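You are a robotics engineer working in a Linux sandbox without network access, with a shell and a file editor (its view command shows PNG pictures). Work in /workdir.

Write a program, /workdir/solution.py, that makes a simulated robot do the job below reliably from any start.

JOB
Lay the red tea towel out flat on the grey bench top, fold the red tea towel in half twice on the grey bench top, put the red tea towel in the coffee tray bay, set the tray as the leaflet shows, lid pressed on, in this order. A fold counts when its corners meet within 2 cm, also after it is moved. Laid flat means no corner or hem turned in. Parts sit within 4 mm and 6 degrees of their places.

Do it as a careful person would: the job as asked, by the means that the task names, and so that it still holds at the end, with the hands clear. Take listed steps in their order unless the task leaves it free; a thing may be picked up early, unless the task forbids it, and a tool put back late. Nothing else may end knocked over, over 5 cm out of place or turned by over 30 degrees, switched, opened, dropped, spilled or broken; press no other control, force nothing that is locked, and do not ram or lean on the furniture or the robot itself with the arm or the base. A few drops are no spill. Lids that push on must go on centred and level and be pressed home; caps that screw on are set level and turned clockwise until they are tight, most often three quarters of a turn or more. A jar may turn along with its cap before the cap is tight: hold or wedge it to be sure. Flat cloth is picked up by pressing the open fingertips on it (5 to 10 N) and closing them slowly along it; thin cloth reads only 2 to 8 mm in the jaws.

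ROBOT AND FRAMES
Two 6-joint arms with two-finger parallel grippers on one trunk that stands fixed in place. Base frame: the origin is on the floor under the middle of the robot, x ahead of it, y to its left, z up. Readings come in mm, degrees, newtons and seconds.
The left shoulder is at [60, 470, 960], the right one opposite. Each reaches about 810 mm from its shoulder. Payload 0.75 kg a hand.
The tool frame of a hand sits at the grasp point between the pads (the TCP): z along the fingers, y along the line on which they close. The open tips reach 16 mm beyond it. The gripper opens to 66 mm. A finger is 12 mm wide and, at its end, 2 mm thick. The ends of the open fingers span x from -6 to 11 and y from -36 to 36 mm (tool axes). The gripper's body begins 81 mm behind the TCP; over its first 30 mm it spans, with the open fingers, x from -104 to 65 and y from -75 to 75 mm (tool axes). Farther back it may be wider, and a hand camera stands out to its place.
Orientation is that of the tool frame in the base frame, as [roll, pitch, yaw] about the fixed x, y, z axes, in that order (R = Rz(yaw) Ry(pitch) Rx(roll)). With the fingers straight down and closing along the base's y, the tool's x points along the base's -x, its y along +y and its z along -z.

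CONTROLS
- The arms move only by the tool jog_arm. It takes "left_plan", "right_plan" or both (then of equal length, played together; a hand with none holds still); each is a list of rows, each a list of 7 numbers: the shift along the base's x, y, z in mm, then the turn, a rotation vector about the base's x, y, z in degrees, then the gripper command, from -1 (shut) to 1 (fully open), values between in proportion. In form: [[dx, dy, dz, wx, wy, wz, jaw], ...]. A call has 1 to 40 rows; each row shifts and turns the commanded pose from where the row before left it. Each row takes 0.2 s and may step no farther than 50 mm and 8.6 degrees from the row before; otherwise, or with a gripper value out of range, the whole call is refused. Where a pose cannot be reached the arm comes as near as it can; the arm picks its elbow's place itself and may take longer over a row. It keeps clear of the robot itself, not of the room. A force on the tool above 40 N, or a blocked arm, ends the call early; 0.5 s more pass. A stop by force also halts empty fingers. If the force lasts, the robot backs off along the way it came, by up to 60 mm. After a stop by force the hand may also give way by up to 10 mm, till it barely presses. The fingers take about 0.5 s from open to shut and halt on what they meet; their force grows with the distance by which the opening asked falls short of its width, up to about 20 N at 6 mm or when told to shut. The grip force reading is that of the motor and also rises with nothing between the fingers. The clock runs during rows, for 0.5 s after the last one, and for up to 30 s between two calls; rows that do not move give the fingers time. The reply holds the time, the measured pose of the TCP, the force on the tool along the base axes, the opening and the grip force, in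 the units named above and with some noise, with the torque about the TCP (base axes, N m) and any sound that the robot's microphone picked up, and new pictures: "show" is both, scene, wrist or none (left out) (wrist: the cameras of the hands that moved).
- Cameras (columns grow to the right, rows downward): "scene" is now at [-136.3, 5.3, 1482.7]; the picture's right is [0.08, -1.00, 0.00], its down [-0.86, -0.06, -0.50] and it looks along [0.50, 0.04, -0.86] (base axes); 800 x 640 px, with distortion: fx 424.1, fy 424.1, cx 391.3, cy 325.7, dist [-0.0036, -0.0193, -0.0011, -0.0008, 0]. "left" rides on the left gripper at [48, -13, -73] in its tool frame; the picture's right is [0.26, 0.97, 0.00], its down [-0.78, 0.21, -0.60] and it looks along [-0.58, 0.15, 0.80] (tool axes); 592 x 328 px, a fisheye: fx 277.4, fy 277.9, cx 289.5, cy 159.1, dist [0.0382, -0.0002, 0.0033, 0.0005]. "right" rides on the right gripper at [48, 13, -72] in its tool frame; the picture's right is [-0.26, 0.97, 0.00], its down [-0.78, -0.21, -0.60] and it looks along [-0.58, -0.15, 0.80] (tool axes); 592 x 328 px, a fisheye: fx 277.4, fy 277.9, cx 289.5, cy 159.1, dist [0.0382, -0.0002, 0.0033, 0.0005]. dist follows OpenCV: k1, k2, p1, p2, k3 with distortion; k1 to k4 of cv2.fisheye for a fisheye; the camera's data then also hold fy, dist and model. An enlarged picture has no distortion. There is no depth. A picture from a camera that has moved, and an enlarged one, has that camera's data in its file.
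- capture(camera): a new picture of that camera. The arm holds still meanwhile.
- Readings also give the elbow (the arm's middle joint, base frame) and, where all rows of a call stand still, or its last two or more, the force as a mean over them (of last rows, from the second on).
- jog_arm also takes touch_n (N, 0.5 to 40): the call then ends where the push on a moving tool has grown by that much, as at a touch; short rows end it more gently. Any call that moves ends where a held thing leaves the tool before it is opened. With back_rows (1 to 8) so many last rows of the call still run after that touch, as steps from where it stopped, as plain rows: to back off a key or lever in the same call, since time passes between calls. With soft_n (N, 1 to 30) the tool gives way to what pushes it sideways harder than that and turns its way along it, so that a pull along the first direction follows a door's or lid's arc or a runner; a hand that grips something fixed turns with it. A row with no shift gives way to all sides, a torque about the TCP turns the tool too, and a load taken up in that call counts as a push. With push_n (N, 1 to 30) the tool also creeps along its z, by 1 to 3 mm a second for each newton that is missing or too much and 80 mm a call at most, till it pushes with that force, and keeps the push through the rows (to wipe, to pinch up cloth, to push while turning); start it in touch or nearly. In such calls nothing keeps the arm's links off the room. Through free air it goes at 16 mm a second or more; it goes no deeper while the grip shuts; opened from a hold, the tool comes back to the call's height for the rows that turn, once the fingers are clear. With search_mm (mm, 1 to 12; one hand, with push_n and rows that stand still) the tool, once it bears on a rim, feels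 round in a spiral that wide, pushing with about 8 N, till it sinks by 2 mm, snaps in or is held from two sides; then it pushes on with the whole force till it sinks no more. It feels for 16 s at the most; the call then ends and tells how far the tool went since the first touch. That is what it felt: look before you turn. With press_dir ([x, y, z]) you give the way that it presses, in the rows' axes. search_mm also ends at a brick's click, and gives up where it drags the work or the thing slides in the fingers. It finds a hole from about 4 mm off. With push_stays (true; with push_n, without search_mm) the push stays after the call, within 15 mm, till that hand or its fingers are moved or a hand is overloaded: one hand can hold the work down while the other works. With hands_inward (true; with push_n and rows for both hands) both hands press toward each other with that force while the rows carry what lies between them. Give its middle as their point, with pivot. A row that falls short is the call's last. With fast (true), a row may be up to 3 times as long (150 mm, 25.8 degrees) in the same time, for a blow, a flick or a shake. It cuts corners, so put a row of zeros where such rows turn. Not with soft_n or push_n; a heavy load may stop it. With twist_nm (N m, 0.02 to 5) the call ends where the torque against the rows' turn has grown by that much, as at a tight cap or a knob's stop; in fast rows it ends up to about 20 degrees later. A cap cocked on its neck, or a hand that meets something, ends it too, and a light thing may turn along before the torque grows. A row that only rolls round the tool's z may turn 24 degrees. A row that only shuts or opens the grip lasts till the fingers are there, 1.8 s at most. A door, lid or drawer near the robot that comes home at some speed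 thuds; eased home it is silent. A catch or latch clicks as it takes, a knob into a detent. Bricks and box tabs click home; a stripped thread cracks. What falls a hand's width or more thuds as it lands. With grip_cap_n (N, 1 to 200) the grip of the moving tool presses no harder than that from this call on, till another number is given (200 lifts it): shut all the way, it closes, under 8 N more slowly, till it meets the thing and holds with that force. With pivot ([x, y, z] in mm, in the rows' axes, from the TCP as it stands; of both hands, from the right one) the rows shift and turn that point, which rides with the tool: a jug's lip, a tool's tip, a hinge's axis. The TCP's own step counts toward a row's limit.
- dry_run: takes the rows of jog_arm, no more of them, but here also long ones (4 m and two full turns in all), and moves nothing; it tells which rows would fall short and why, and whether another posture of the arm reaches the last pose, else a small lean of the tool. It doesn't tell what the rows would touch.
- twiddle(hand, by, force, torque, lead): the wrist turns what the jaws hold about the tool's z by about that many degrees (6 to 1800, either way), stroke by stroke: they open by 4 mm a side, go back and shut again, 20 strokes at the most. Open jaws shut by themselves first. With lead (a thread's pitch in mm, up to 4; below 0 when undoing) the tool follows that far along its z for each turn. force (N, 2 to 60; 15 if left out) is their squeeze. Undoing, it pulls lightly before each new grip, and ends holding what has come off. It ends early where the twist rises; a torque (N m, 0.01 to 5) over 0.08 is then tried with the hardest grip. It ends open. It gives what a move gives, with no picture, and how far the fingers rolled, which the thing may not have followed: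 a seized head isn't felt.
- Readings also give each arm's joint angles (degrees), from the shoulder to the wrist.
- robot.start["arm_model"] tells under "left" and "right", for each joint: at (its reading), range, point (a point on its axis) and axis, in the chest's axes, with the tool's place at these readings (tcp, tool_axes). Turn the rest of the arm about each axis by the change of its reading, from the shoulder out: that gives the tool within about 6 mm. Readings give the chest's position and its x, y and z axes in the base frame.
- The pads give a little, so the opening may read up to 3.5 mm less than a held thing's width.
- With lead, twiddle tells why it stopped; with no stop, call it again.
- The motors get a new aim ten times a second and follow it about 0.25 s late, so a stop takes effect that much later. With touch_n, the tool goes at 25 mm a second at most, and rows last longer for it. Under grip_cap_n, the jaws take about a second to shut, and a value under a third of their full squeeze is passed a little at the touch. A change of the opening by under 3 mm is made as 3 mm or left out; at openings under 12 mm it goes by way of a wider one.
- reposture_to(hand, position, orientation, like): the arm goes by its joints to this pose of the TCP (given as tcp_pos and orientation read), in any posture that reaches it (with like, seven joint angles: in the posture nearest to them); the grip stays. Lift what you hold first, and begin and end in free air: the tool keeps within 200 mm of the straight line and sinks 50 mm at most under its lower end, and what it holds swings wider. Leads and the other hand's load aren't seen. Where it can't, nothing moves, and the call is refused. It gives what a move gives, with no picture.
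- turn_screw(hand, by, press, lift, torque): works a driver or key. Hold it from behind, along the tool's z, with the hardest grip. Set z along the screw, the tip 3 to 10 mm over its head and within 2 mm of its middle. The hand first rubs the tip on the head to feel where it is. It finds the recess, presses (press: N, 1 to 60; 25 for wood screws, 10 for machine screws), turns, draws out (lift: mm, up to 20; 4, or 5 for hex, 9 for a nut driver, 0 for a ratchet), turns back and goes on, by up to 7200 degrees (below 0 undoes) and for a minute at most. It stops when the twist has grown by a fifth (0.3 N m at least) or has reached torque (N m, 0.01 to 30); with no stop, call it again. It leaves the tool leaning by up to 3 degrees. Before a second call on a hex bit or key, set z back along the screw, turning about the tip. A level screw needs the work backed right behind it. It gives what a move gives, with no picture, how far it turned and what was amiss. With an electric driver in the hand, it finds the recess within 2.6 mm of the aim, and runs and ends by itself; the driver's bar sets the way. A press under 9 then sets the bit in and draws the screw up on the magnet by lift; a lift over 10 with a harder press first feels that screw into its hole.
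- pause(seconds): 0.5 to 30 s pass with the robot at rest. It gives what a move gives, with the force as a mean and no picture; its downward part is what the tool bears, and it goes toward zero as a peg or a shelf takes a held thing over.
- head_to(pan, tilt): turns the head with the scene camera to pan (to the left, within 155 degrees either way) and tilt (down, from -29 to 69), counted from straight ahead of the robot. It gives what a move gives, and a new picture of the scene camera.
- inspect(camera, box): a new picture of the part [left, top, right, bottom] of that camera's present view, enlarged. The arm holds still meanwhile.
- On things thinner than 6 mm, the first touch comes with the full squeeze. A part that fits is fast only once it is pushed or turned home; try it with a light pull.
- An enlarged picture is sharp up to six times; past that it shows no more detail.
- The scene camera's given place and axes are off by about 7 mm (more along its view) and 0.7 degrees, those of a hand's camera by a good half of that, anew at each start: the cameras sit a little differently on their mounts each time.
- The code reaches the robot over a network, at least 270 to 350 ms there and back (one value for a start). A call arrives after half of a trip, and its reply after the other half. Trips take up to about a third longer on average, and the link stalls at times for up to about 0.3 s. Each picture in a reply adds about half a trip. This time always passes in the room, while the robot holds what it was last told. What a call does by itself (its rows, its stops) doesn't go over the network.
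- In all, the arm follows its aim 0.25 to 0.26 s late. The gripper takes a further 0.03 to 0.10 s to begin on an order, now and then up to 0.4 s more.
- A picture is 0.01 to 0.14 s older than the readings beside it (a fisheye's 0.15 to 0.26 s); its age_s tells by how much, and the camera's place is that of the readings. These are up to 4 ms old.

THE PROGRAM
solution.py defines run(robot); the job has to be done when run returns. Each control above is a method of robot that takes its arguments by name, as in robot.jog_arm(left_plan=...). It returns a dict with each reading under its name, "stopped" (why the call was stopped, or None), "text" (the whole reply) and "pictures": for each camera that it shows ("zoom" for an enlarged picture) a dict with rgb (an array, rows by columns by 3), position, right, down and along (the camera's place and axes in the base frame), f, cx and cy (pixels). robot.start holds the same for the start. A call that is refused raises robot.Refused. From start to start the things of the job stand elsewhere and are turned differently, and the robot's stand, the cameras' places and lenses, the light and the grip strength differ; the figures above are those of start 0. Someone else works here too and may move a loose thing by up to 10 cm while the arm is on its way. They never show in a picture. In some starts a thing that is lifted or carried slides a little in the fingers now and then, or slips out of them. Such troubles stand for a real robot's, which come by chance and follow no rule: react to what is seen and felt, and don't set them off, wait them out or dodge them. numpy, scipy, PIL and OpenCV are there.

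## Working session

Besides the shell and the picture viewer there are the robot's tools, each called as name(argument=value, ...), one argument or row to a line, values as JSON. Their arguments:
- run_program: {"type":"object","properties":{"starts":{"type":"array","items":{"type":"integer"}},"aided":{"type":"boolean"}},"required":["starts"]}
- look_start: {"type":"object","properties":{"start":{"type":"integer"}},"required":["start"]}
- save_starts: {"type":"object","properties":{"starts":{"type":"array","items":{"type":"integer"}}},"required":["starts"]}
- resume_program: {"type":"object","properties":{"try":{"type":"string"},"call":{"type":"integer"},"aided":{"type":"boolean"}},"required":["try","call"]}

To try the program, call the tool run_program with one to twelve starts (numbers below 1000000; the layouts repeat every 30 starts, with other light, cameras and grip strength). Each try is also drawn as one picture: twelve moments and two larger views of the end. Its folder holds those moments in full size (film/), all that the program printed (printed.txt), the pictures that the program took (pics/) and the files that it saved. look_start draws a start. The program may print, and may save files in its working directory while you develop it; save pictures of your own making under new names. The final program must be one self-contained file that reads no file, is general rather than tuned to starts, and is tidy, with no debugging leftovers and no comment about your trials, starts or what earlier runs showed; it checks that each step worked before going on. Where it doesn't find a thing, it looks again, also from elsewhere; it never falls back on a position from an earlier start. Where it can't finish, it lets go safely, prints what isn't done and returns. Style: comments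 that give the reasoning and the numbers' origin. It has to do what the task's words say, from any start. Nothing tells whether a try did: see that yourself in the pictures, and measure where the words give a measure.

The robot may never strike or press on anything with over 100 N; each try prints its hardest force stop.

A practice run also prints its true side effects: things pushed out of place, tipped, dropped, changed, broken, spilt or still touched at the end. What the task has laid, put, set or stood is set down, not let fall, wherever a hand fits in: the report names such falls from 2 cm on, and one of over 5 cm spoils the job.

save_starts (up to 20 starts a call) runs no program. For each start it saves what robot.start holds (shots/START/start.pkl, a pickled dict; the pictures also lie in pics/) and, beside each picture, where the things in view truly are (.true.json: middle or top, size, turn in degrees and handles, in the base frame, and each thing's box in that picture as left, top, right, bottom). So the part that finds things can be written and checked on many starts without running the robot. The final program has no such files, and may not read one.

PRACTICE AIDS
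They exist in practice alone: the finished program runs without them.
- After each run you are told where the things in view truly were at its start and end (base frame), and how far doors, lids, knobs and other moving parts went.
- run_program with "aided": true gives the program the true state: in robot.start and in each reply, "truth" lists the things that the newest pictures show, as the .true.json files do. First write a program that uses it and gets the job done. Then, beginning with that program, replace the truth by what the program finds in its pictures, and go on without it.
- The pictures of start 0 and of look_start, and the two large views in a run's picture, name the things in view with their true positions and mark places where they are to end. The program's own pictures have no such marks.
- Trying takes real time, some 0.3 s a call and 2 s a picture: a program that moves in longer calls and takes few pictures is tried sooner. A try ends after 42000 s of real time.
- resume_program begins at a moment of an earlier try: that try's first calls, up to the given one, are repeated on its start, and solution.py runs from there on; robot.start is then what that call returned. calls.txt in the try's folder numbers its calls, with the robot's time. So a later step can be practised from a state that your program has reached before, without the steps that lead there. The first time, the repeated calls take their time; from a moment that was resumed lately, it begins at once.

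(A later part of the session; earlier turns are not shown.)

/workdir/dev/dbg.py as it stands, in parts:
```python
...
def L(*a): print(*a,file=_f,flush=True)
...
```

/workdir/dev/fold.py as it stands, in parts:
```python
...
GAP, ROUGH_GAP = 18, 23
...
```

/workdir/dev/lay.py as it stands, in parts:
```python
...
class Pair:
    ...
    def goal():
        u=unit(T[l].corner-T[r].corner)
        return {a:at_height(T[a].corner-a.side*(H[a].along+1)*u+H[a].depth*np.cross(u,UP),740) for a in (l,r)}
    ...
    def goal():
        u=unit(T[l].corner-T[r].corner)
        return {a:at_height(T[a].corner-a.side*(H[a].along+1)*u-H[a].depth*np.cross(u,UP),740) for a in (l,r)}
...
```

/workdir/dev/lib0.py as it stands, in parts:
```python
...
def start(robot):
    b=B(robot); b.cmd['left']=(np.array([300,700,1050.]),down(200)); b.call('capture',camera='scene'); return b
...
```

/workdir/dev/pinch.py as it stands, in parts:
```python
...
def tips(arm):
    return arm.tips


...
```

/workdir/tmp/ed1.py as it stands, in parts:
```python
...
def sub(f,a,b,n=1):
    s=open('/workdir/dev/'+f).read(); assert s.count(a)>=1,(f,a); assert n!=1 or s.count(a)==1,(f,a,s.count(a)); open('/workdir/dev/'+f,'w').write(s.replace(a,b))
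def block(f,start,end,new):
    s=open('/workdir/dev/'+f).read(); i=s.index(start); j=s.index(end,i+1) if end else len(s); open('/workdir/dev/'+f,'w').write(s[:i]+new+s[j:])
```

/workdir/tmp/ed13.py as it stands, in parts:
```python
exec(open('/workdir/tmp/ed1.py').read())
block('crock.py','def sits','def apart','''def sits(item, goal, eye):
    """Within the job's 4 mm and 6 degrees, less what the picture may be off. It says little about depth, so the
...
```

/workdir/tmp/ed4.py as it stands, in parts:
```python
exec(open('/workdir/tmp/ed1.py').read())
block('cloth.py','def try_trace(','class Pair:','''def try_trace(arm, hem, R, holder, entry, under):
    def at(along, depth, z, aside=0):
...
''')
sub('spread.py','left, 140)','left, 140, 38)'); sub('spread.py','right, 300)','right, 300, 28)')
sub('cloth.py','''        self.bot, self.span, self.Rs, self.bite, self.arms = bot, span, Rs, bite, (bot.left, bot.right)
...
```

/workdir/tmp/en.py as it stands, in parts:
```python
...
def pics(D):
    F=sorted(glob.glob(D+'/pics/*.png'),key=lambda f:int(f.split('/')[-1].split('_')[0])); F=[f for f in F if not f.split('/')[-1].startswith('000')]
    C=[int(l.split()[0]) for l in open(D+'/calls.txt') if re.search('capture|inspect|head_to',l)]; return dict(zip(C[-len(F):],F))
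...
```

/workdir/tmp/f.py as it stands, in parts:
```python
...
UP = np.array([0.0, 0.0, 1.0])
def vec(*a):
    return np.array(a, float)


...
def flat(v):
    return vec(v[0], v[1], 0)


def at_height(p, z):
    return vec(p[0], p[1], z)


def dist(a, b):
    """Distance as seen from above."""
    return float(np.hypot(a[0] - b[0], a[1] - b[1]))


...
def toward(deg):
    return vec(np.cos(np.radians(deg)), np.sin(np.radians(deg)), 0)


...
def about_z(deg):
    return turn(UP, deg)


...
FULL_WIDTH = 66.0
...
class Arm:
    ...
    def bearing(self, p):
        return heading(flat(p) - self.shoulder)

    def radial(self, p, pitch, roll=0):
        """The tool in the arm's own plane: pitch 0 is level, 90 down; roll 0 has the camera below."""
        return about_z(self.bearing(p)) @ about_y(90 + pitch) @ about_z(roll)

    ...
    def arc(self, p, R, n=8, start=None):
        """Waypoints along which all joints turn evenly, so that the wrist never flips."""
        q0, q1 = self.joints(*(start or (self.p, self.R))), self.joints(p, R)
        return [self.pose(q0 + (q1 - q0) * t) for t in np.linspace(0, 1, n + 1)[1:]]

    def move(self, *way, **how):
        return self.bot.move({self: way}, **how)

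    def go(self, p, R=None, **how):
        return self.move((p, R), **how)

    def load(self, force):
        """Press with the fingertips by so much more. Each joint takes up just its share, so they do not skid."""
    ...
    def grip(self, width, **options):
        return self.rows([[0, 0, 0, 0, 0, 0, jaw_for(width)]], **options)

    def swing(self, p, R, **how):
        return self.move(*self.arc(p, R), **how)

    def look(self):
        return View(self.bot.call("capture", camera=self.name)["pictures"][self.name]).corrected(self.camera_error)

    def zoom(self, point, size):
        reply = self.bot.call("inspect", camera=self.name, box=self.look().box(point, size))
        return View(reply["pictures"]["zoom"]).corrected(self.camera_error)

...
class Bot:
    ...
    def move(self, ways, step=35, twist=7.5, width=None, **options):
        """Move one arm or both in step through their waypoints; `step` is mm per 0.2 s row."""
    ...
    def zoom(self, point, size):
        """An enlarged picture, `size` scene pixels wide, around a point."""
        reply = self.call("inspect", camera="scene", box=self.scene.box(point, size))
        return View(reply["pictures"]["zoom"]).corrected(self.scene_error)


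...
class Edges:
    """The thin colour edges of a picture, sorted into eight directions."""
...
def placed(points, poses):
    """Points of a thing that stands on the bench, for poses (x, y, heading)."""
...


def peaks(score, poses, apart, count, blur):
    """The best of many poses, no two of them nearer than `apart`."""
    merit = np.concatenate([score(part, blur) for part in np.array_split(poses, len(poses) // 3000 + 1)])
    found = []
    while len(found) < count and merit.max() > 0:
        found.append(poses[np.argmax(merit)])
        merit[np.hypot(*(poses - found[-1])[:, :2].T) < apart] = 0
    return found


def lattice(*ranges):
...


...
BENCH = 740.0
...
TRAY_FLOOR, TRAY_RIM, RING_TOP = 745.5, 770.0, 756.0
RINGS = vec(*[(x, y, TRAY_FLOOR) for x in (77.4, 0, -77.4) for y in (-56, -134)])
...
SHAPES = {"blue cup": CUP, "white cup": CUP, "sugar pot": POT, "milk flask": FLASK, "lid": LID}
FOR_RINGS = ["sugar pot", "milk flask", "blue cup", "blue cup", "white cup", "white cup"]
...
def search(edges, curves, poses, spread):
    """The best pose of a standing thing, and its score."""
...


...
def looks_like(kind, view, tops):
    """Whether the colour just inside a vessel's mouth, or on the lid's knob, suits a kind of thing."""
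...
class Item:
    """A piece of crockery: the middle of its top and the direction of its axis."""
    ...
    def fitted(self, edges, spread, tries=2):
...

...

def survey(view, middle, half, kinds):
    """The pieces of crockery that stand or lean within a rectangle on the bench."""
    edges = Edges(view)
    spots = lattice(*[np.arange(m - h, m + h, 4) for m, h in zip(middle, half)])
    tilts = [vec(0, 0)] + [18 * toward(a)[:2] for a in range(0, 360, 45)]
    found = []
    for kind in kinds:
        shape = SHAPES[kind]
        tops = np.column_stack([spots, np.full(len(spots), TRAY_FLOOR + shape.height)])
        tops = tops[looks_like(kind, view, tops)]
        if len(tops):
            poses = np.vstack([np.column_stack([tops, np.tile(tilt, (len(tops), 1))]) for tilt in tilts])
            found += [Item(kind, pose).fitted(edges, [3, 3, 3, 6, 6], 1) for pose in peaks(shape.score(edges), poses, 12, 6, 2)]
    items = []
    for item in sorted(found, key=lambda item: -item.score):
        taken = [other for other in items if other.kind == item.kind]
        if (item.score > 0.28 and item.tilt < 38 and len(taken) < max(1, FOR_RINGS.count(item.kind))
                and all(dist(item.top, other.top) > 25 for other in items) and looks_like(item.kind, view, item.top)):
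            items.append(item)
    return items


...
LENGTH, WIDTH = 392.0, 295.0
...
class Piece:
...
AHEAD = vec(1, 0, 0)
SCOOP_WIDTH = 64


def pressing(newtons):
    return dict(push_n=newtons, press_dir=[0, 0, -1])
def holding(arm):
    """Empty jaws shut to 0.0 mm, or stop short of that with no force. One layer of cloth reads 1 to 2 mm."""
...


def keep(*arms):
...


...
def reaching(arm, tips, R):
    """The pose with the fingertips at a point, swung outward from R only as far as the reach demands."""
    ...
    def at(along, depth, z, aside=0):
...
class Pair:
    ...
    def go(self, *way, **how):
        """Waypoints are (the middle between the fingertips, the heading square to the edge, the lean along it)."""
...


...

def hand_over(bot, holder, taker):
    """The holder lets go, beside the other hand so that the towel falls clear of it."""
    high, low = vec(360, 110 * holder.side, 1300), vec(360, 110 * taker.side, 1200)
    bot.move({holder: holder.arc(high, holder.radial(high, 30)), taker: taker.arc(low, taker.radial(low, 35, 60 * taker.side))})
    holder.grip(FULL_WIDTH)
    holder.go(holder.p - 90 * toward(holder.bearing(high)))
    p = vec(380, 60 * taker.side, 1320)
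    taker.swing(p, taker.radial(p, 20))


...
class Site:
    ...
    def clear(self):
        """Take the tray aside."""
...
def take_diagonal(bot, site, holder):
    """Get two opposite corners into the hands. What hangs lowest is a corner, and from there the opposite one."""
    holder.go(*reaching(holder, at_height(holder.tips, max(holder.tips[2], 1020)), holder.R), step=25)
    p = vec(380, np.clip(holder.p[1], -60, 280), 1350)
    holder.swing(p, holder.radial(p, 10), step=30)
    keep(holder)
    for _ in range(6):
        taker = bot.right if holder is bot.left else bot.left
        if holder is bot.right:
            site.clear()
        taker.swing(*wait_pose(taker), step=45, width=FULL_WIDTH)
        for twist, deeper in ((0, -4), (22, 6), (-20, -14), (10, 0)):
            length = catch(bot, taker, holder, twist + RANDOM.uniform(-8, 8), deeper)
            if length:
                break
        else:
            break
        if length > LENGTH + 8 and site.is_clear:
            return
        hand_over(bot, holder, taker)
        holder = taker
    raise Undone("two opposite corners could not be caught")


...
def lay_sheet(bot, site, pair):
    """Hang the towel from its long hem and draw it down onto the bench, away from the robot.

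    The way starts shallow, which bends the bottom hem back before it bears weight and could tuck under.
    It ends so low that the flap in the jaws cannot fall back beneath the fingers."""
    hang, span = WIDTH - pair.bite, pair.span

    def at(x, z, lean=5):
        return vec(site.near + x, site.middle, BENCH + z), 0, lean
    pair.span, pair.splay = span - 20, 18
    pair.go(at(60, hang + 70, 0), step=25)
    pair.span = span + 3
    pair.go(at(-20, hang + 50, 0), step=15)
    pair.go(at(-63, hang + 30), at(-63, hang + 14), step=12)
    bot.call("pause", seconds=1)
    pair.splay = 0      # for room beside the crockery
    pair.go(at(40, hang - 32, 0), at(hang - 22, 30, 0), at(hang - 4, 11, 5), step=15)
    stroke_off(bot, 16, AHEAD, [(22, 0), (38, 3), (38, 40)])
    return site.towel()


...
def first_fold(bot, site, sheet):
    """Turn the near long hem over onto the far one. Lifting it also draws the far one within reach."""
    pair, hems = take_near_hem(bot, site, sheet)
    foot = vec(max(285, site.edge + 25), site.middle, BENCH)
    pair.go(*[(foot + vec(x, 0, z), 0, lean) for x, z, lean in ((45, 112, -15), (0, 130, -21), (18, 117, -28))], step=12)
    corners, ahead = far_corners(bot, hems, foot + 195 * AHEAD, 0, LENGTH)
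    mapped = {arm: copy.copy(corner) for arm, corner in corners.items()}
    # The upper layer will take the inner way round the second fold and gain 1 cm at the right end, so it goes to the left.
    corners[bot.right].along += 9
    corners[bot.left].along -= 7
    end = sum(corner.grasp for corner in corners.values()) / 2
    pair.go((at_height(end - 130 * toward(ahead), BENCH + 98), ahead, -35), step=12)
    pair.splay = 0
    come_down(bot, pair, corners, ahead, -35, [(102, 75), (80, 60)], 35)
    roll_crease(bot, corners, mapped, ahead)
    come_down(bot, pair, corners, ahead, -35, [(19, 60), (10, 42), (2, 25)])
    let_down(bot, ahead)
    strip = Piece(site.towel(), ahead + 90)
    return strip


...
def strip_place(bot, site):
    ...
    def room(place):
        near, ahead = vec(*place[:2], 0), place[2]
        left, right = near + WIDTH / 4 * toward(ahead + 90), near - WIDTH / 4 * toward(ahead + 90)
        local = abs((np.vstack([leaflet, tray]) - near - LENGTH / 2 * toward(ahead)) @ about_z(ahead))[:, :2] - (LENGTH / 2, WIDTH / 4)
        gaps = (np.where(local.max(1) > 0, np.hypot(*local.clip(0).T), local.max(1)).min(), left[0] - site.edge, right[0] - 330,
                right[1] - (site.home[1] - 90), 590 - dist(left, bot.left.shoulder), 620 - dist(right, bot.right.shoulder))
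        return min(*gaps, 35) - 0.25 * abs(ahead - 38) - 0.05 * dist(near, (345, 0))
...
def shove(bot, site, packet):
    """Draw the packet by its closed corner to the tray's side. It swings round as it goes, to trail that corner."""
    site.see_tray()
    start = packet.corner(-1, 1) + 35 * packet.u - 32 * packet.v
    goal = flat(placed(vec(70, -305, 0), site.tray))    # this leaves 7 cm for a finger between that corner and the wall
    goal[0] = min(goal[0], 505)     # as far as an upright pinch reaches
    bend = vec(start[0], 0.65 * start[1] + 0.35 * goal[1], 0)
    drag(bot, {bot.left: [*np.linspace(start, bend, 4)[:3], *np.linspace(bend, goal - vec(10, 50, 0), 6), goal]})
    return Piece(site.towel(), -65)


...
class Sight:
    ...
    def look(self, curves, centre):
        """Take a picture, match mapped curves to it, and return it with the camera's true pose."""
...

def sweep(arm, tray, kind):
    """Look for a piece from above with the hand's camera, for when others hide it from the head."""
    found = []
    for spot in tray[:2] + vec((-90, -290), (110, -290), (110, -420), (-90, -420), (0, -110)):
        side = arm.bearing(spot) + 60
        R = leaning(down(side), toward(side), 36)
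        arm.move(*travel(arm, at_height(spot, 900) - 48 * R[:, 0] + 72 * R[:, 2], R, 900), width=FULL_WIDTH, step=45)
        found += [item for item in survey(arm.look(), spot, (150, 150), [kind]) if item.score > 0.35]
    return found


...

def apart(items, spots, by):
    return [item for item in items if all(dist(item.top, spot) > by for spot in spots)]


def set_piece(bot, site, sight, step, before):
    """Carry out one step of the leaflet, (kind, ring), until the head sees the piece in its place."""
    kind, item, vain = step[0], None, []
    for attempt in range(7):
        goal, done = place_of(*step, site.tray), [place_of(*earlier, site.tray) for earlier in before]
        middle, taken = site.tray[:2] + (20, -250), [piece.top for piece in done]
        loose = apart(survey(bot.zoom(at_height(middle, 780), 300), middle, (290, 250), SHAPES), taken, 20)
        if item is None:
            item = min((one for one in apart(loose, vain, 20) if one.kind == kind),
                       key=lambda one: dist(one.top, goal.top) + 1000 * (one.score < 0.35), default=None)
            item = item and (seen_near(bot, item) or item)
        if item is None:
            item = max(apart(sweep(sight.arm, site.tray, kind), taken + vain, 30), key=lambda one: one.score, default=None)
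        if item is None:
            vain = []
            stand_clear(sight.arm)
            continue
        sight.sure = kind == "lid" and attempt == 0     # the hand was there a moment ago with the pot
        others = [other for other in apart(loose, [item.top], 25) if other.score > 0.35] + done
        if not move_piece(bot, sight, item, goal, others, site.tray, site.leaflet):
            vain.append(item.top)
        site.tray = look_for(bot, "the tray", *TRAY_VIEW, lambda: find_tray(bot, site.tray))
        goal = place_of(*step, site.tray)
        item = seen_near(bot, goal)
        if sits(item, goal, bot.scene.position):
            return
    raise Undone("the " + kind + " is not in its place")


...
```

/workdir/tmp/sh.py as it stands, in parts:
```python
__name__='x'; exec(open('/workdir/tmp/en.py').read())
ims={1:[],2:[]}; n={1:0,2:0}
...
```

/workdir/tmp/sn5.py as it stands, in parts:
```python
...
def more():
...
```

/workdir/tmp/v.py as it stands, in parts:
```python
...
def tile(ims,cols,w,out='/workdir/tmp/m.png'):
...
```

View /workdir/tmp/m.png

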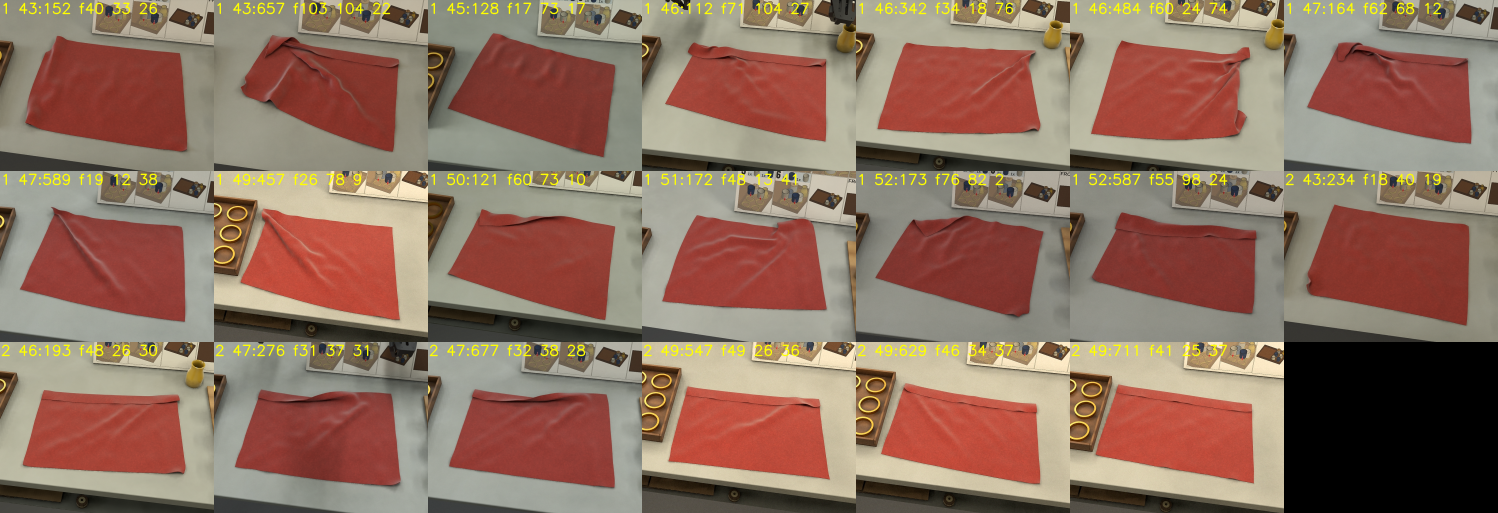

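```bash
cd /workdir; cat tmp/en.py | head -30; python3 - <<'E'
__name__='x'; exec(open('/workdir/tmp/en.py').read())
ims=[]
for s,n in ((49,547),(49,711),(47,677),(46,193),(45,216),(52,253)):
    D='/workdir/runs/170_start%d'%s; Pc=pics(D); ks=[k for k in sorted(Pc) if n-13<=k<=n and 'zoom' in Pc[k]]
    print(ks)
    for k in ks[:2]:
        im=cv2.imread(Pc[k]); im=im[30:450,80:720]; cv2.putText(im,'%d:%d'%(s,k),(3,40),0,1.2,(0,255,255),2); ims.append(im)
tile(ims,4,375)
E
```

```text
import sys,re,glob,json
sys.path.insert(0,'/workdir/tmp')
from f import *
exec(open('/workdir/tmp/v.py').read())
def pics(D):
    F=sorted(glob.glob(D+'/pics/*.png'),key=lambda f:int(f.split('/')[-1].split('_')[0])); F=[f for f in F if not f.split('/')[-1].startswith('000')]
    C=[int(l.split()[0]) for l in open(D+'/calls.txt') if re.search('capture|inspect|head_to',l)]; return dict(zip(C[-len(F):],F))
def load(f):
    j=json.load(open(f[:-4]+'.json')); j['rgb']=cv2.imread(f)[...,::-1]; return View(j)
if __name__=='__main__':
  bad=[];good=[]
  for D in sorted(glob.glob('/workdir/runs/16[89]_*')):
    P=pics(D); first=True
    for l in open(D+'/log.txt'):
        if 'DRAGGED' in l: first=True
        m=re.match(r'(\d+) +trace r.*entry (\d+) off (\S+).*: (.*) w ([\d.]+)',l)
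        if m and first:
            first=False; k=len(m[4].split()); cs=[c for c in P if c<=int(m[1])]; v=load(P[cs[-k-1]])
            A=np.column_stack([unit([-.26,.97,0]),unit([-.78,-.21,-.6]),unit([-.58,-.15,.8])]); R=v.axes@A.T; p=v.position-R@vec(48,13,-72); tip=p+lower_finger(R)
            im=sample(v,v.rgb,grid(tip+vec(50,45,0),vec(-1,0,0),vec(0,-1,0),60,75))[...,::-1].copy()
            cv2.line(im,(75,110),(75,110-54-int(m[3])),(0,255,0)); cv2.putText(im,'%s %s %s'%(D[-2:],m[2],m[4].split()[0]),(2,10),0,.35,(0,255,255))
            (good if .3<float(m[5])<10 else bad).append(im)
  print(len(bad),len(good)); bad+=[bad[0]*0]*(-len(bad)%10)
  tile(bad+good[:40],10,150)
[537, 541, 547]
[701, 705, 711]
[667, 671, 677]
[183, 187, 193]
[206, 210, 216]
[243, 247, 253]
```

View /workdir/tmp/m.png

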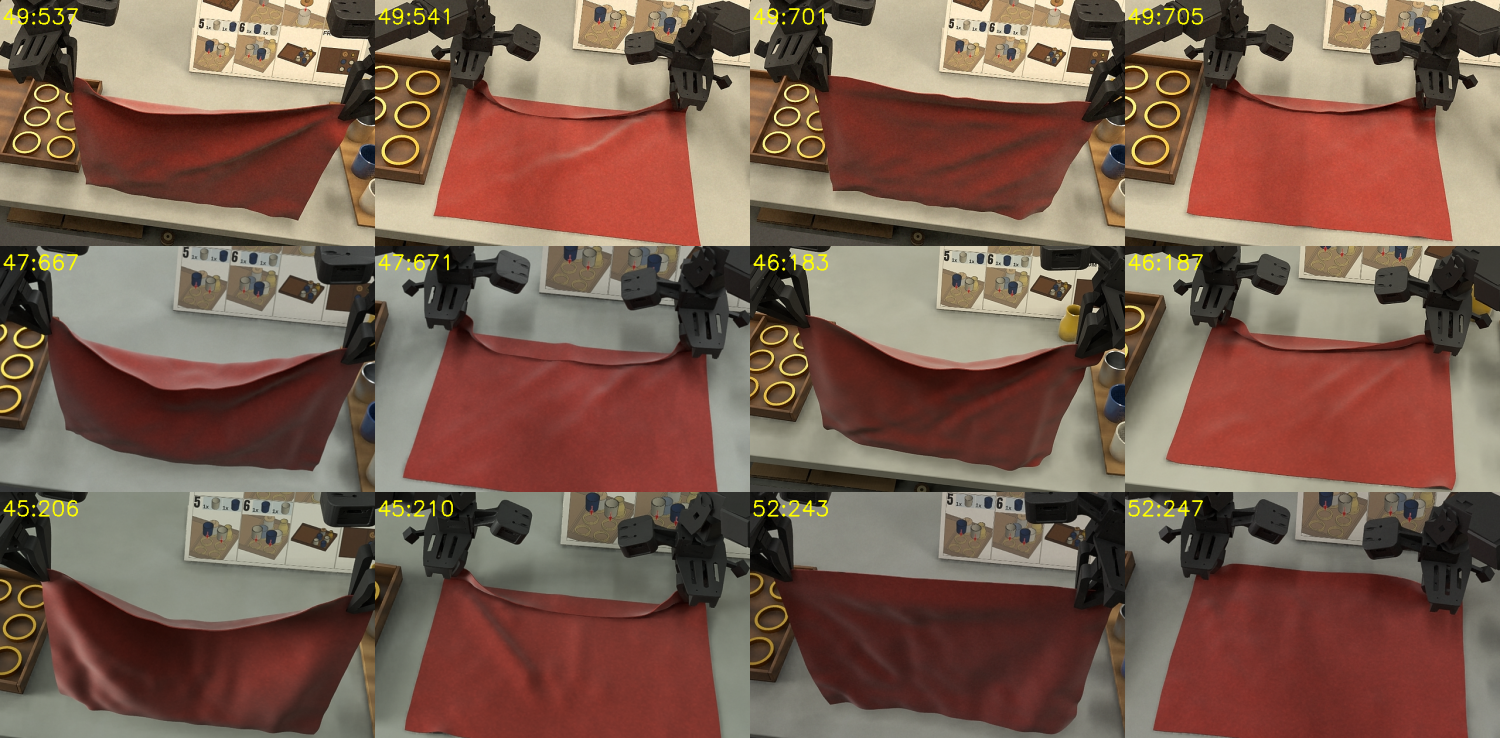

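```bash
cd /workdir; sed -n '/^440 /,/UNDONE/p' runs/170_start47/log.txt | cut -c1-170; sed -n '/^392 /,/UNDONE/p' runs/170_start43/log.txt | cut -c1-170; python3 - <<'E'
__name__='x'; exec(open('/workdir/tmp/en.py').read())
ims=[]
for s,a,n in ((47,446,481),(43,398,429)):
    D='/workdir/runs/170_start%d'%s; Pc=pics(D); ks=[k for k in sorted(Pc) if a<=k<=n and 'zoom' in Pc[k]]
    print(ks)
    for k in ks[:2]+ks[-2:]:
        im=cv2.imread(Pc[k]); im=im[60:560]; cv2.putText(im,'%d:%d'%(s,k),(3,40),0,1.2,(0,255,255),2); ims.append(im)
tile(ims,4,375)
E
```

```text
440    trace l [6. 2.] floor 747 entry 300 off 11 end 18 31:  40,30 40,25 40,20 40,27 30,29 w 1.6
     HOLD l a18 d24 w 1.6 f 31 (-16 -1 33)
     HOLD r a30 d24 w 1.6 f 32 (18 -2 28)
445 HELD 1
   end 0.74 [489.5  31.2] 3 guess off [9.5 9.5]
   aim [-0.9 -1.1] [-11.4 -12.6]
467   roll  l79:162 r80:170 l73:162 r78:170 l68:163 r72:170 l62:160 r66:170 l56:153 r59:170 r54:170 r48:163 r42:153
   aim [-1.  -0.1] [-9.6 -8.5]
   aim [-1.1  0.9] [-8.6 -7.5]
   lowB 144 152
   piece [415.9  27.4] 92  398 x 155 fill 0.961
   beyond 9 -2
481 FOLD1 t=902 479,224,2 490,-165,1 421,-169,5 406,224,7 top 10 open 0.51 GAP 69.0 73.0
481    UV (389 1 2) (0 0 1) (-2 69 5) (391 74 7) top 10 MAX 398
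483    CHECK 75 true 73 (2 73 z5) 1,78 1,5
483    CHECK 71 true 69 (2 69 z4) 2,72 4,3
483 UNDONE t=901 the first fold is askew (75 mm) 
392    trace l [-24.1  11.9] floor 744 entry 300 off 17 end 7 35:  40,28 40,24 40,23 40,21 40,23 28,20 w 1.7
     HOLD l a24 d24 w 1.7 f 33 (10 -1 32)
     HOLD r a19 d24 w 1.7 f 33 (-24 7 34)
397 HELD 1
   end 0.83 [469.3   1. ] -3 guess off [-10.7 -13.5]
   aim [ 9.6 11.5] [ 7.  -0.4]
415   roll  l80:163 r82:166 l75:158 r75:165 l69:153 r69:166 r63:161 r57:157 r52:152
   aim [ 8.6 11.6] [ 8.8 -4.5]
   aim [ 8.6 10.6] [ 9.8 -3.5]
   lowB 149 141
   piece [396.4   5.6] 88  401 x 154 fill 0.951
   beyond 2 6
429 FOLD1 t=850 468,212,14 473,-169,3 466,-187,1 484,203,7 top 20 open 0.51 GAP 19.0 20.0
429    UV (399 15 14) (18 -6 3) (0 0 1) (390 -1 7) top 20 MAX 399
431    CHECK 17 true 20 (8 16 z7) 2,2 10,2 0,14
431    CHECK 18 true 19 (18 6 z2) 14,0 1,12
431 UNDONE t=849 the first fold is askew (18 mm) 
[447, 453, 455, 457, 459, 461, 463, 465, 467, 475, 481]
[399, 405, 407, 409, 411, 413, 415, 423, 429]
```

View /workdir/tmp/m.png

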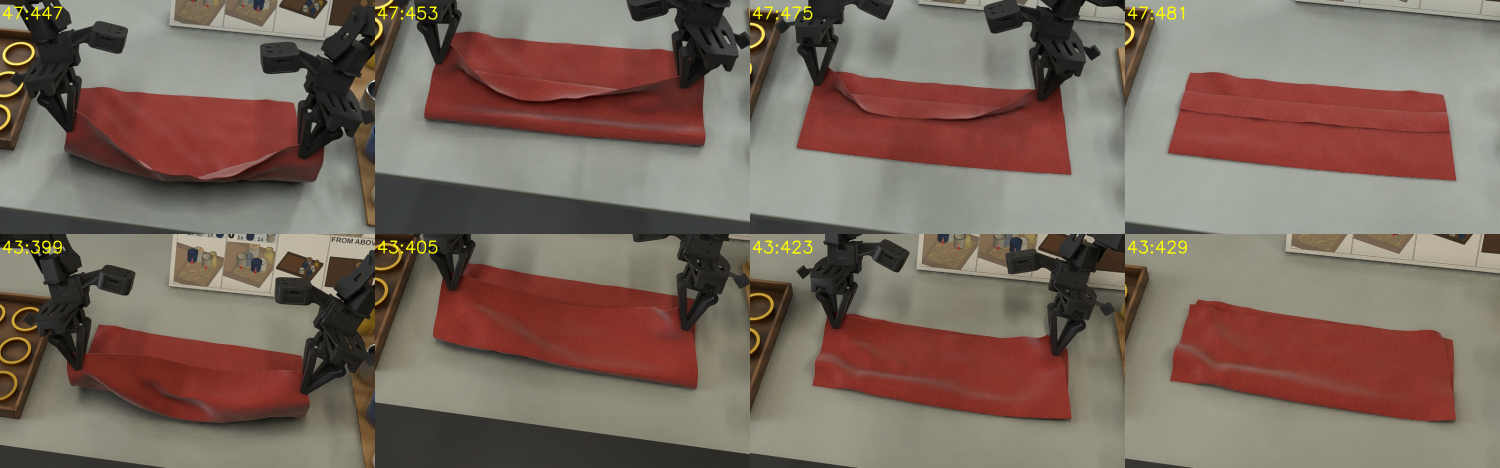

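```bash
cd /workdir; cat tmp/sl.py; python3 - <<'E'
import re,glob
print('fold 1: hands short, along over, total, gap')
O=[];Q=[]
for D in sorted(glob.glob('/workdir/runs/1[67][890]_*')):
    if int(D.split('/')[-1][:3])<168: continue
    T=open(D+'/log.txt').read()
    for m in re.finditer(r'HOLD l a(\d+)[^\n(]*\((\S+) \S+ (\S+)\)\n +HOLD r a(\d+)[^\n(]*\((\S+) \S+ (\S+)\)\n\d+ HELD 1\n[^\n]*\n +aim \[([^\]]*)\] \[([^\]]*)\](?:[^\n]*\n){5,9}?\d+ FOLD1.*GAP (\S+) (\S+)',T):
        h=float(m[7].split()[1])-float(m[8].split()[1]); a=int(m[1])+int(m[4])-abs(int(m[2]))-abs(int(m[5])); O.append((round(h+a),round(h),a,int(float(m[10])),D[-11:-8]+'s'+D[-2:]))
    for m in re.finditer(r'HOLD l a(\d+)[^\n]*\n +HOLD r a(\d+)[^\n]*\n\d+ NEAR HEM[^\n]*\n +BITE l (\S+) \S+ (\S+) .*\n +BITE r (\S+) \S+ (\S+) .*\n.*\n +sides short \[([^\]]*)\]',T):
        Q.append((int(m[1])+int(m[2])-int(m[4])-int(m[6]),int(m[3]),int(m[5]),round(max(map(float,m[7].split()[2:]))),D[-11:-8]+'s'+D[-2:]))
for o in sorted(O): print(*o,end=' | ')
print('\nlay: slack bites short')
for o in sorted(Q): print(*o,end=' | ')
E
```

```text
import glob,re,sys,numpy as np
R=[];Q=[]
for run in sys.argv[1:]:
 for D in sorted(glob.glob('/workdir/runs/%s_*'%run)):
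    T=open(D+'/log.txt').read()
    for m in re.finditer(r'(\d+) SHEET ([^\n]*)\n +sides short \[([^\]]*)\] blunt \[([^\]]*)\].*area ([\d.]+)',T):
        if T.rfind('LONG HEM',0,m.start())>T.rfind('NEAR HEM',0,m.start()): continue
        b=np.array(re.findall(r'BITE . (\S+) (\S+) (\S+) (\S+)',T[:m.start()])[-2:],float); a=np.array(re.findall(r'HOLD . a(\d+) d24',T[:m.start()])[-2:],float)
        s=[float(x) for x in m[3].split()]
        R.append((round(392-a.sum()+6+b[:,2].sum()),D[-11:],m[1],'FLOP' if min(s[2:])>20 else '',b[:,0].tolist(),b[:,3].tolist()))
    for m in re.finditer(r'HELD 1\n.*?(\d+) FOLD1 [^\n]* GAP (\S+) (\S+)',T,re.S):
        A=re.findall(r'aim \[([^\]]*)\] \[([^\]]*)\]',m[0]); l,r=[float(x.split()[1]) for x in A[0]]
        Q.append((round(l-r),'FLOP' if float(m[2])>40 else ''))
for r in sorted(R): print(*r)
print(sorted(Q))
fold 1: hands short, along over, total, gap
-26 17 -43 66 169s36 | -16 -1 -15 16 168s27 | -9 -7 -2 15 169s31 | -3 -5 2 18 168s19 | -3 -2 -1 9 168s25 | 0 -15 15 13 168s22 | 0 -7 7 6 169s29 | 3 -1 4 14 168s19 | 6 5 1 6 169s34 | 7 10 -3 14 168s26 | 10 -2 13 8 170s42 | 10 6 4 44 169s32 | 13 2 11 29 168s28 | 16 -7 23 7 170s49 | 16 1 15 14 168s21 | 16 17 -1 18 168s20 | 17 -3 20 18 169s37 | 18 -8 26 11 170s52 | 19 -3 22 93 169s30 | 20 -3 23 8 170s41 | 20 2 18 4 170s51 | 20 5 15 80 169s35 | 21 12 9 20 170s43 | 23 0 23 11 168s24 | 26 12 14 73 170s47 | 30 2 28 8 170s44 | 33 22 11 4 170s45 | 35 3 32 79 168s28 | 36 16 20 11 169s39 | 37 12 25 10 169s38 | 37 19 18 14 170s50 | 39 17 22 3 168s23 | 59 21 38 4 170s50 | 
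lay: slack bites short
-6 28 22 -2 168s19 | -6 31 22 -2 168s19 | 0 25 37 36 170s49 | 4 15 26 -2 170s52 | 4 24 38 -1 169s32 | 4 26 28 -6 169s30 | 4 41 32 42 169s33 | 5 14 34 7 168s21 | 5 33 37 37 168s27 | 6 26 9 -2 170s52 | 7 16 30 0 169s40 | 10 35 34 1 168s23 | 11 13 30 3 170s51 | 11 26 36 36 170s49 | 11 40 19 -4 170s43 | 13 22 24 2 168s26 | 13 26 30 39 170s46 | 13 28 38 1 169s36 | 13 34 37 35 170s49 | 16 26 30 1 170s45 | 17 17 30 -5 168s27 | 17 37 33 1 169s29 | 18 23 6 5 169s33 | 18 32 42 0 170s43 | 19 19 39 -4 168s28 | 19 30 25 -2 170s47 | 21 23 18 4 169s35 | 26 19 35 0 168s27 | 26 31 21 2 170s50 | 27 29 37 -1 168s28 | 28 7 30 3 168s24 | 28 26 23 -2 168s20 | 31 29 39 37 168s17 | 32 38 28 32 170s47 | 34 29 42 8 168s20 | 37 18 26 38 168s27 | 
```

```bash
cd /workdir; for f in cloth spread fold see crock things main; do cp dev/$f.py dev/${f}_170.py; done; cat > tmp/ed5.py <<'E'
exec(open('/workdir/tmp/ed1.py').read())
block('cloth.py','def hand_over','@@END',None) if 0 else None
s=open('/workdir/dev/cloth.py').read(); s=s[:s.index('def hand_over')]+'''def hand_over(bot, holder, taker, length):
    """The holder lets go, as far beside the other hand as the cloth between them allows, so that it falls clear.

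    Returns the hand that has the towel then."""
    middle, half = vec(360, 0, 1250), vec(0, 0.91 * holder.side, 0.41) * np.clip(0.38 * length, 40, 120)
    high, low = middle + half, middle - half
    bot.move({holder: holder.arc(high, holder.radial(high, 30)), taker: taker.arc(low, taker.radial(low, 35, 60 * taker.side))})
    giver, keeper = (holder, taker) if holding(taker) else (taker, holder)
    giver.grip(FULL_WIDTH)
    giver.go(giver.p - 90 * toward(giver.bearing(giver.p)) + vec(0, 110 * giver.side - giver.p[1], 0))
    p = vec(380, 60 * keeper.side, 1320)
    keeper.swing(p, keeper.radial(p, 20))
    keep(keeper)
    return keeper
'''
open('/workdir/dev/cloth.py','w').write(s)
sub('spread.py','''        hand_over(bot, holder, taker)
        holder = taker
''','''        holder = hand_over(bot, holder, taker, length)
''')
sub('spread.py','''    holder.go(*reaching(holder, at_height(holder.tips, max(holder.tips[2], 1020)), holder.R), step=25)
''','''    x, y, z = holder.tips
    holder.go(*reaching(holder, vec(x, min(y, 380), max(z, 1020)), holder.R), step=25)   # away from the bench's end, in case it slips
''')
sub('spread.py','''    pair.splay = 0      # for room beside the crockery
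    pair.go(at(40, hang - 32, 0), at(hang - 22, 30, 0), at(hang - 4, 11, 5), step=15)
    bot.zoom(vec(430,site.middle,740),300) #D
''','''    pair.span, pair.splay = span + PULL, 0      # upright, for room beside the crockery
    pair.go(at(40, hang - 32, 0), at(hang - 30, 30, 0), at(hang - 12, 15, 0), step=15)
    bot.zoom(vec(430,site.middle,740),300); L('   span',(bot.left.tips-bot.right.tips)[1]-span) #D
    pair.span = span
    pair.go(at(hang - 4, 11), step=8)
    bot.zoom(vec(430,site.middle,740),300) #D
''')
sub('cloth.py','''SCOOP_WIDTH = 64
''','''SCOOP_WIDTH = 64
# The hands may truly be 25 mm closer than they read, and a slack hem flops back. The cloth takes that much stretch at 2 N.
PULL = 25
''')
sub('fold.py','''    foot = vec(max(285, site.edge + 25), site.middle, BENCH)
''','''    foot = vec(max(285, site.edge + 25), site.middle, BENCH)
    pair.span += 0.7 * PULL     # the hands' splay adds the rest
''')
sub('fold.py','''    goal[0] = min(goal[0], 505)     # as far as an upright pinch reaches
''','''    while goal[0] > 505 or dist(goal, bot.left.shoulder) > 565:     # as far as an upright pinch reaches
        goal -= 5 * toward(-10)
''')
s=open('/workdir/dev/things.py').read(); s=s[:s.index('def survey')]+'''def survey(view, site, middle, half, kinds, skip):
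    """The pieces of crockery that stand or lean within a rectangle on the bench, other than at the spots to skip."""
    edges = Edges(view)
    spots = lattice(*[np.arange(m - h, m + h, 4) for m, h in zip(middle, half)], [TRAY_FLOOR])
    behind, beside, _ = local(spots, site.leaflet).T
    spots = spots[(spots[:, 0] > site.edge) & ((behind < -10) | (abs(beside) > 230))]   # its pictures would pass for crockery
    for spot in skip:
        spots = spots[np.hypot(*(spots - spot)[:, :2].T) > 20]

    def handicap(kind, poses):
        """An empty ring scores up to 0.45 as a lid, and the lid itself 0.37 or more."""
        return 0.18 * (kind == "lid") * (abs(local(poses[..., :3], site.tray)[..., :2]) < (140, 195)).all(-1)
    tilts = [vec(0, 0)] + [18 * toward(a)[:2] for a in range(0, 360, 45)]
    found = []
    for kind in kinds:
        tops, score = spots + SHAPES[kind].height * UP, SHAPES[kind].score(edges)
        tops = tops[looks_like(kind, view, tops)]
        if len(tops):
            poses = np.vstack([np.column_stack([tops, np.tile(tilt, (len(tops), 1))]) for tilt in tilts])
            for pose in peaks(lambda poses, blur: score(poses, blur) - handicap(kind, poses), poses, 12, 8, 2):
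                found.append(Item(kind, pose).fitted(edges, [3, 3, 3, 6, 6], 1))
                found[-1].score -= handicap(kind, found[-1].pose)
    items = []
    for item in sorted(apart(found, skip, 20), key=lambda item: -item.score):
        taken = [other for other in items if other.kind == item.kind]
        if (item.score > 0.28 and item.tilt < 38 and len(taken) < max(1, FOR_RINGS.count(item.kind))
                and apart([item], [other.top for other in items], 25) and looks_like(item.kind, view, item.top)):
            items.append(item)
    return items


def apart(items, spots, by):
    return [item for item in items if all(dist(item.top, spot) > by for spot in spots)]
'''
open('/workdir/dev/things.py','w').write(s)
sub('fit.py','''def peaks(''','''def local(points, pose):
    """Points in the axes of a thing that stands at (x, y, heading)."""
    return (points - flat(pose)) @ about_z(pose[2])


def peaks(''')
sub('fold.py','''        local = abs((np.vstack([leaflet, tray]) - near - LENGTH / 2 * toward(ahead)) @ about_z(ahead))[:, :2] - (LENGTH / 2, WIDTH / 4)
        gaps = (np.where(local.max(1) > 0, np.hypot(*local.clip(0).T), local.max(1)).min(), left[0] - site.edge, right[0] - 330,
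''','''        off = abs(local(np.vstack([leaflet, tray]), place)[:, :2] - (LENGTH / 2, 0)) - (LENGTH / 2, WIDTH / 4)
        gaps = (np.where(off.max(1) > 0, np.hypot(*off.clip(0).T), off.max(1)).min(), left[0] - site.edge, right[0] - 330,
''')
sub('crock.py','''def apart(items, spots, by):
    return [item for item in items if all(dist(item.top, spot) > by for spot in spots)]


''','')
sub('crock.py','''def sweep(arm, tray, kind):''','''def sweep(arm, site, kind, skip):''')
sub('crock.py','''    for spot in tray[:2] + vec((-90, -290), (110, -290), (110, -420), (-90, -420), (0, -110)):
''','''    for spot in site.tray[:2] + vec((-90, -290), (110, -290), (110, -420), (-90, -420), (10, -350), (0, -110)):
''')
sub('crock.py','''survey(arm.look(), spot, (150, 150), [kind]) if''','''survey(arm.look(), site, spot, (150, 150), [kind], skip) if''')
sub('crock.py','''        loose = apart(survey(bot.zoom(at_height(middle, 780), 300), middle, (290, 250), SHAPES), taken, 20)
''','''        view = bot.zoom(at_height(middle, 780), 300)
        loose = survey(view, site, middle, (290, 250), SHAPES, taken)
''')
sub('crock.py','''            item = min((one for one in apart(loose, vain, 20) if one.kind == kind),
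''','''            untried = survey(view, site, middle, (290, 250), [kind], taken + vain) if vain else loose
            item = min((one for one in untried if one.kind == kind),
''')
sub('crock.py','''max(apart(sweep(sight.arm, site.tray, kind), taken + vain, 30), key''','''max(sweep(sight.arm, site, kind, taken + vain), key''')
E
python3 tmp/ed5.py; grep -n "\blocal\b" dev/{core,fit,things,see,cloth,spread,fold,crock,main}.py | cut -c1-140; ./final.sh tmp/f.py
cat > tmp/lid2.py <<'E'
__name__='x'; exec(open('/workdir/tmp/en.py').read())
import types,time
np.set_printoptions(precision=0,suppress=True)
for D in sorted(glob.glob('/workdir/runs/1[3-7]*')):
    try: T=open(D+'/log.txt').read()
    except: continue
    if 'lid =====' not in T or 'site [' not in T: continue
    Pc=pics(D); m=re.search(r'site \[([^\]]*)\] \[([^\]]*)\].*edge (\d+)',T)
    for k in re.finditer(r'(\d+) (lid|sugar pot) ===== t=\d+ (.*)',T):
        tray=vec(*map(float,re.findall(r'tray 0\.\d+ \[([^\]]*)\]',T[:k.start()])[-1].split()))
        s=types.SimpleNamespace(tray=tray,leaflet=vec(*map(float,m[2].split())),edge=float(m[3])); v=load(Pc[int(k[1])]); t=time.time()
        I=survey(v,s,tray[:2]+(20,-250),(290,250),SHAPES,[placed(RINGS[0],tray)] if k[2]=='lid' else [])
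        print(D[-11:],k[3],'|',*['%s%.2f'%(i.kind[:2],i.score) for i in I],[i.top[:2] for i in I if i.kind=='lid'],'%.1f'%(time.time()-t))
        if k[2]=='lid': break
E
python3 tmp/lid2.py
```

```text
dev/fit.py:92:        local = np.stack([np.stack(np.broadcast_arrays(r * np.cos(a), r * np.sin(a), 0 * aside - depth), -1)
dev/fit.py:94:        return top[:, None, None] + local @ np.stack([facing, np.cross(axis, facing), axis], 1)[:, None]
dev/fit.py:139:def local(points, pose):
dev/things.py:99:    behind, beside, _ = local(spots, site.leaflet).T
dev/things.py:106:        return 0.18 * (kind == "lid") * (abs(local(poses[..., :3], site.tray)[..., :2]) < (140, 195)).all(-1)
dev/fold.py:95:        off = abs(local(np.vstack([leaflet, tray]), place)[:, :2] - (LENGTH / 2, 0)) - (LENGTH / 2, WIDTH / 4)
  2202  14793 108246 tmp/f.py
unused globals {'ring', 'run'}
unused methods []
unused attrs set()
long lines 15 158
167_start14 wh0.76 su0.66 wh0.59 bl0.58 bl0.58 li0.50 mi0.41 | wh0.75 su0.64 wh0.60 bl0.58 bl0.58 li0.51 mi0.42 [array([ 408., -339.])] 4.2
167_start14 wh0.77 bl0.58 wh0.58 bl0.57 mi0.49 li0.45 | wh0.76 wh0.59 bl0.58 bl0.58 li0.51 mi0.49 [array([ 407., -339.])] 4.1
168_start22 wh0.67 wh0.58 su0.56 bl0.56 bl0.55 li0.54 mi0.48 | wh0.67 wh0.57 su0.56 bl0.56 bl0.56 li0.54 mi0.49 [array([ 591., -373.])] 4.0
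168_start22 wh0.68 wh0.57 bl0.56 bl0.54 li0.54 mi0.50 | bl0.57 wh0.57 wh0.56 bl0.56 li0.55 mi0.50 [array([ 591., -373.])] 4.3
168_start23 wh0.78 su0.66 bl0.63 bl0.61 wh0.60 li0.53 mi0.52 | wh0.78 su0.66 bl0.63 bl0.61 wh0.60 li0.54 mi0.51 [array([ 582., -434.])] 4.6
168_start23 wh0.78 bl0.62 wh0.61 bl0.58 mi0.55 li0.55 | wh0.77 bl0.62 wh0.61 bl0.58 mi0.55 li0.55 [array([ 582., -434.])] 4.4
168_start25 su0.62 wh0.61 wh0.55 bl0.54 bl0.51 li0.45 mi0.45 | wh0.60 su0.58 wh0.53 bl0.51 bl0.49 mi0.44 li0.43 [array([ 525., -387.])] 4.4
168_start25 wh0.62 wh0.54 bl0.52 bl0.52 li0.46 mi0.45 | wh0.62 wh0.52 bl0.50 bl0.50 mi0.45 li0.44 [array([ 525., -387.])] 4.2
169_start31 wh0.70 su0.59 bl0.59 wh0.57 bl0.57 li0.51 mi0.48 | wh0.70 bl0.59 bl0.57 wh0.56 su0.55 li0.51 mi0.49 [array([ 538., -441.])] 4.2
169_start31 wh0.71 wh0.57 bl0.56 bl0.53 li0.48 mi0.46 | wh0.71 bl0.57 wh0.55 bl0.54 mi0.47 li0.45 [array([ 544., -445.])] 4.2
169_start36 wh0.76 su0.64 bl0.59 li0.56 bl0.55 wh0.54 mi0.54 | wh0.76 su0.64 bl0.59 wh0.56 li0.56 bl0.55 mi0.54 [array([ 438., -424.])] 4.1
169_start36 wh0.76 bl0.56 mi0.56 wh0.55 bl0.54 li0.53 | wh0.76 wh0.58 mi0.56 bl0.56 bl0.54 li0.53 [array([ 438., -424.])] 4.2
169_start37 wh0.71 bl0.58 su0.58 wh0.55 bl0.52 li0.51 mi0.49 | wh0.71 bl0.58 su0.57 wh0.56 bl0.53 li0.52 mi0.49 [array([ 486., -487.])] 4.3
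169_start37 wh0.70 wh0.56 bl0.53 bl0.49 mi0.49 li0.48 | wh0.71 wh0.56 bl0.53 bl0.49 mi0.48 li0.48 [array([ 491., -492.])] 4.2
169_start38 wh0.73 su0.61 bl0.61 wh0.55 bl0.53 li0.53 mi0.48 | wh0.73 su0.61 bl0.58 wh0.55 bl0.54 li0.53 mi0.50 [array([ 557., -433.])] 4.5
169_start38 wh0.59 bl0.57 wh0.56 bl0.54 li0.53 mi0.48 | wh0.72 bl0.57 wh0.56 bl0.54 li0.53 mi0.49 [array([ 556., -432.])] 4.5
170_start41 wh0.76 wh0.64 su0.56 bl0.55 mi0.53 bl0.50 li0.32 | wh0.76 wh0.63 su0.57 bl0.55 bl0.52 mi0.51 li0.36 [array([ 472., -378.])] 4.7
170_start41 wh0.75 wh0.62 bl0.55 mi0.52 bl0.51 li0.32 | wh0.74 wh0.62 bl0.55 mi0.50 bl0.49 li0.37 [array([ 473., -378.])] 4.8
170_start42 wh0.77 wh0.67 su0.65 bl0.59 bl0.58 li0.53 mi0.37 | wh0.77 wh0.67 su0.65 bl0.59 bl0.58 li0.53 mi0.37 [array([ 527., -342.])] 4.9
170_start42 wh0.77 wh0.67 bl0.59 bl0.57 li0.51 mi0.46 | wh0.77 wh0.67 bl0.61 bl0.57 li0.51 mi0.46 [array([ 528., -342.])] 5.0
170_start44 wh0.76 su0.63 bl0.62 wh0.62 bl0.59 li0.49 mi0.42 | wh0.76 su0.64 wh0.62 bl0.62 bl0.60 li0.49 mi0.42 [array([ 403., -333.])] 4.9
170_start44 wh0.76 wh0.62 bl0.59 bl0.55 mi0.49 li0.46 | wh0.76 wh0.62 bl0.59 bl0.55 mi0.48 li0.46 [array([ 399., -330.])] 4.7
170_start45 wh0.69 wh0.65 su0.65 bl0.53 bl0.52 mi0.48 li0.43 | wh0.65 su0.65 wh0.64 bl0.52 bl0.52 mi0.47 li0.42 [array([ 453., -474.])] 5.0
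170_start45 wh0.68 wh0.66 bl0.54 bl0.52 mi0.50 li0.44 | wh0.66 wh0.65 bl0.53 bl0.50 mi0.50 li0.44 [array([ 453., -474.])] 4.8
170_start51 wh0.70 wh0.63 su0.63 bl0.60 li0.55 bl0.54 mi0.49 | wh0.70 wh0.63 su0.63 bl0.59 li0.55 bl0.54 mi0.49 [array([ 495., -358.])] 4.6
170_start51 wh0.70 wh0.65 bl0.61 bl0.55 li0.55 mi0.49 | wh0.70 wh0.65 bl0.61 bl0.55 li0.55 mi0.49 [array([ 489., -355.])] 4.2
```

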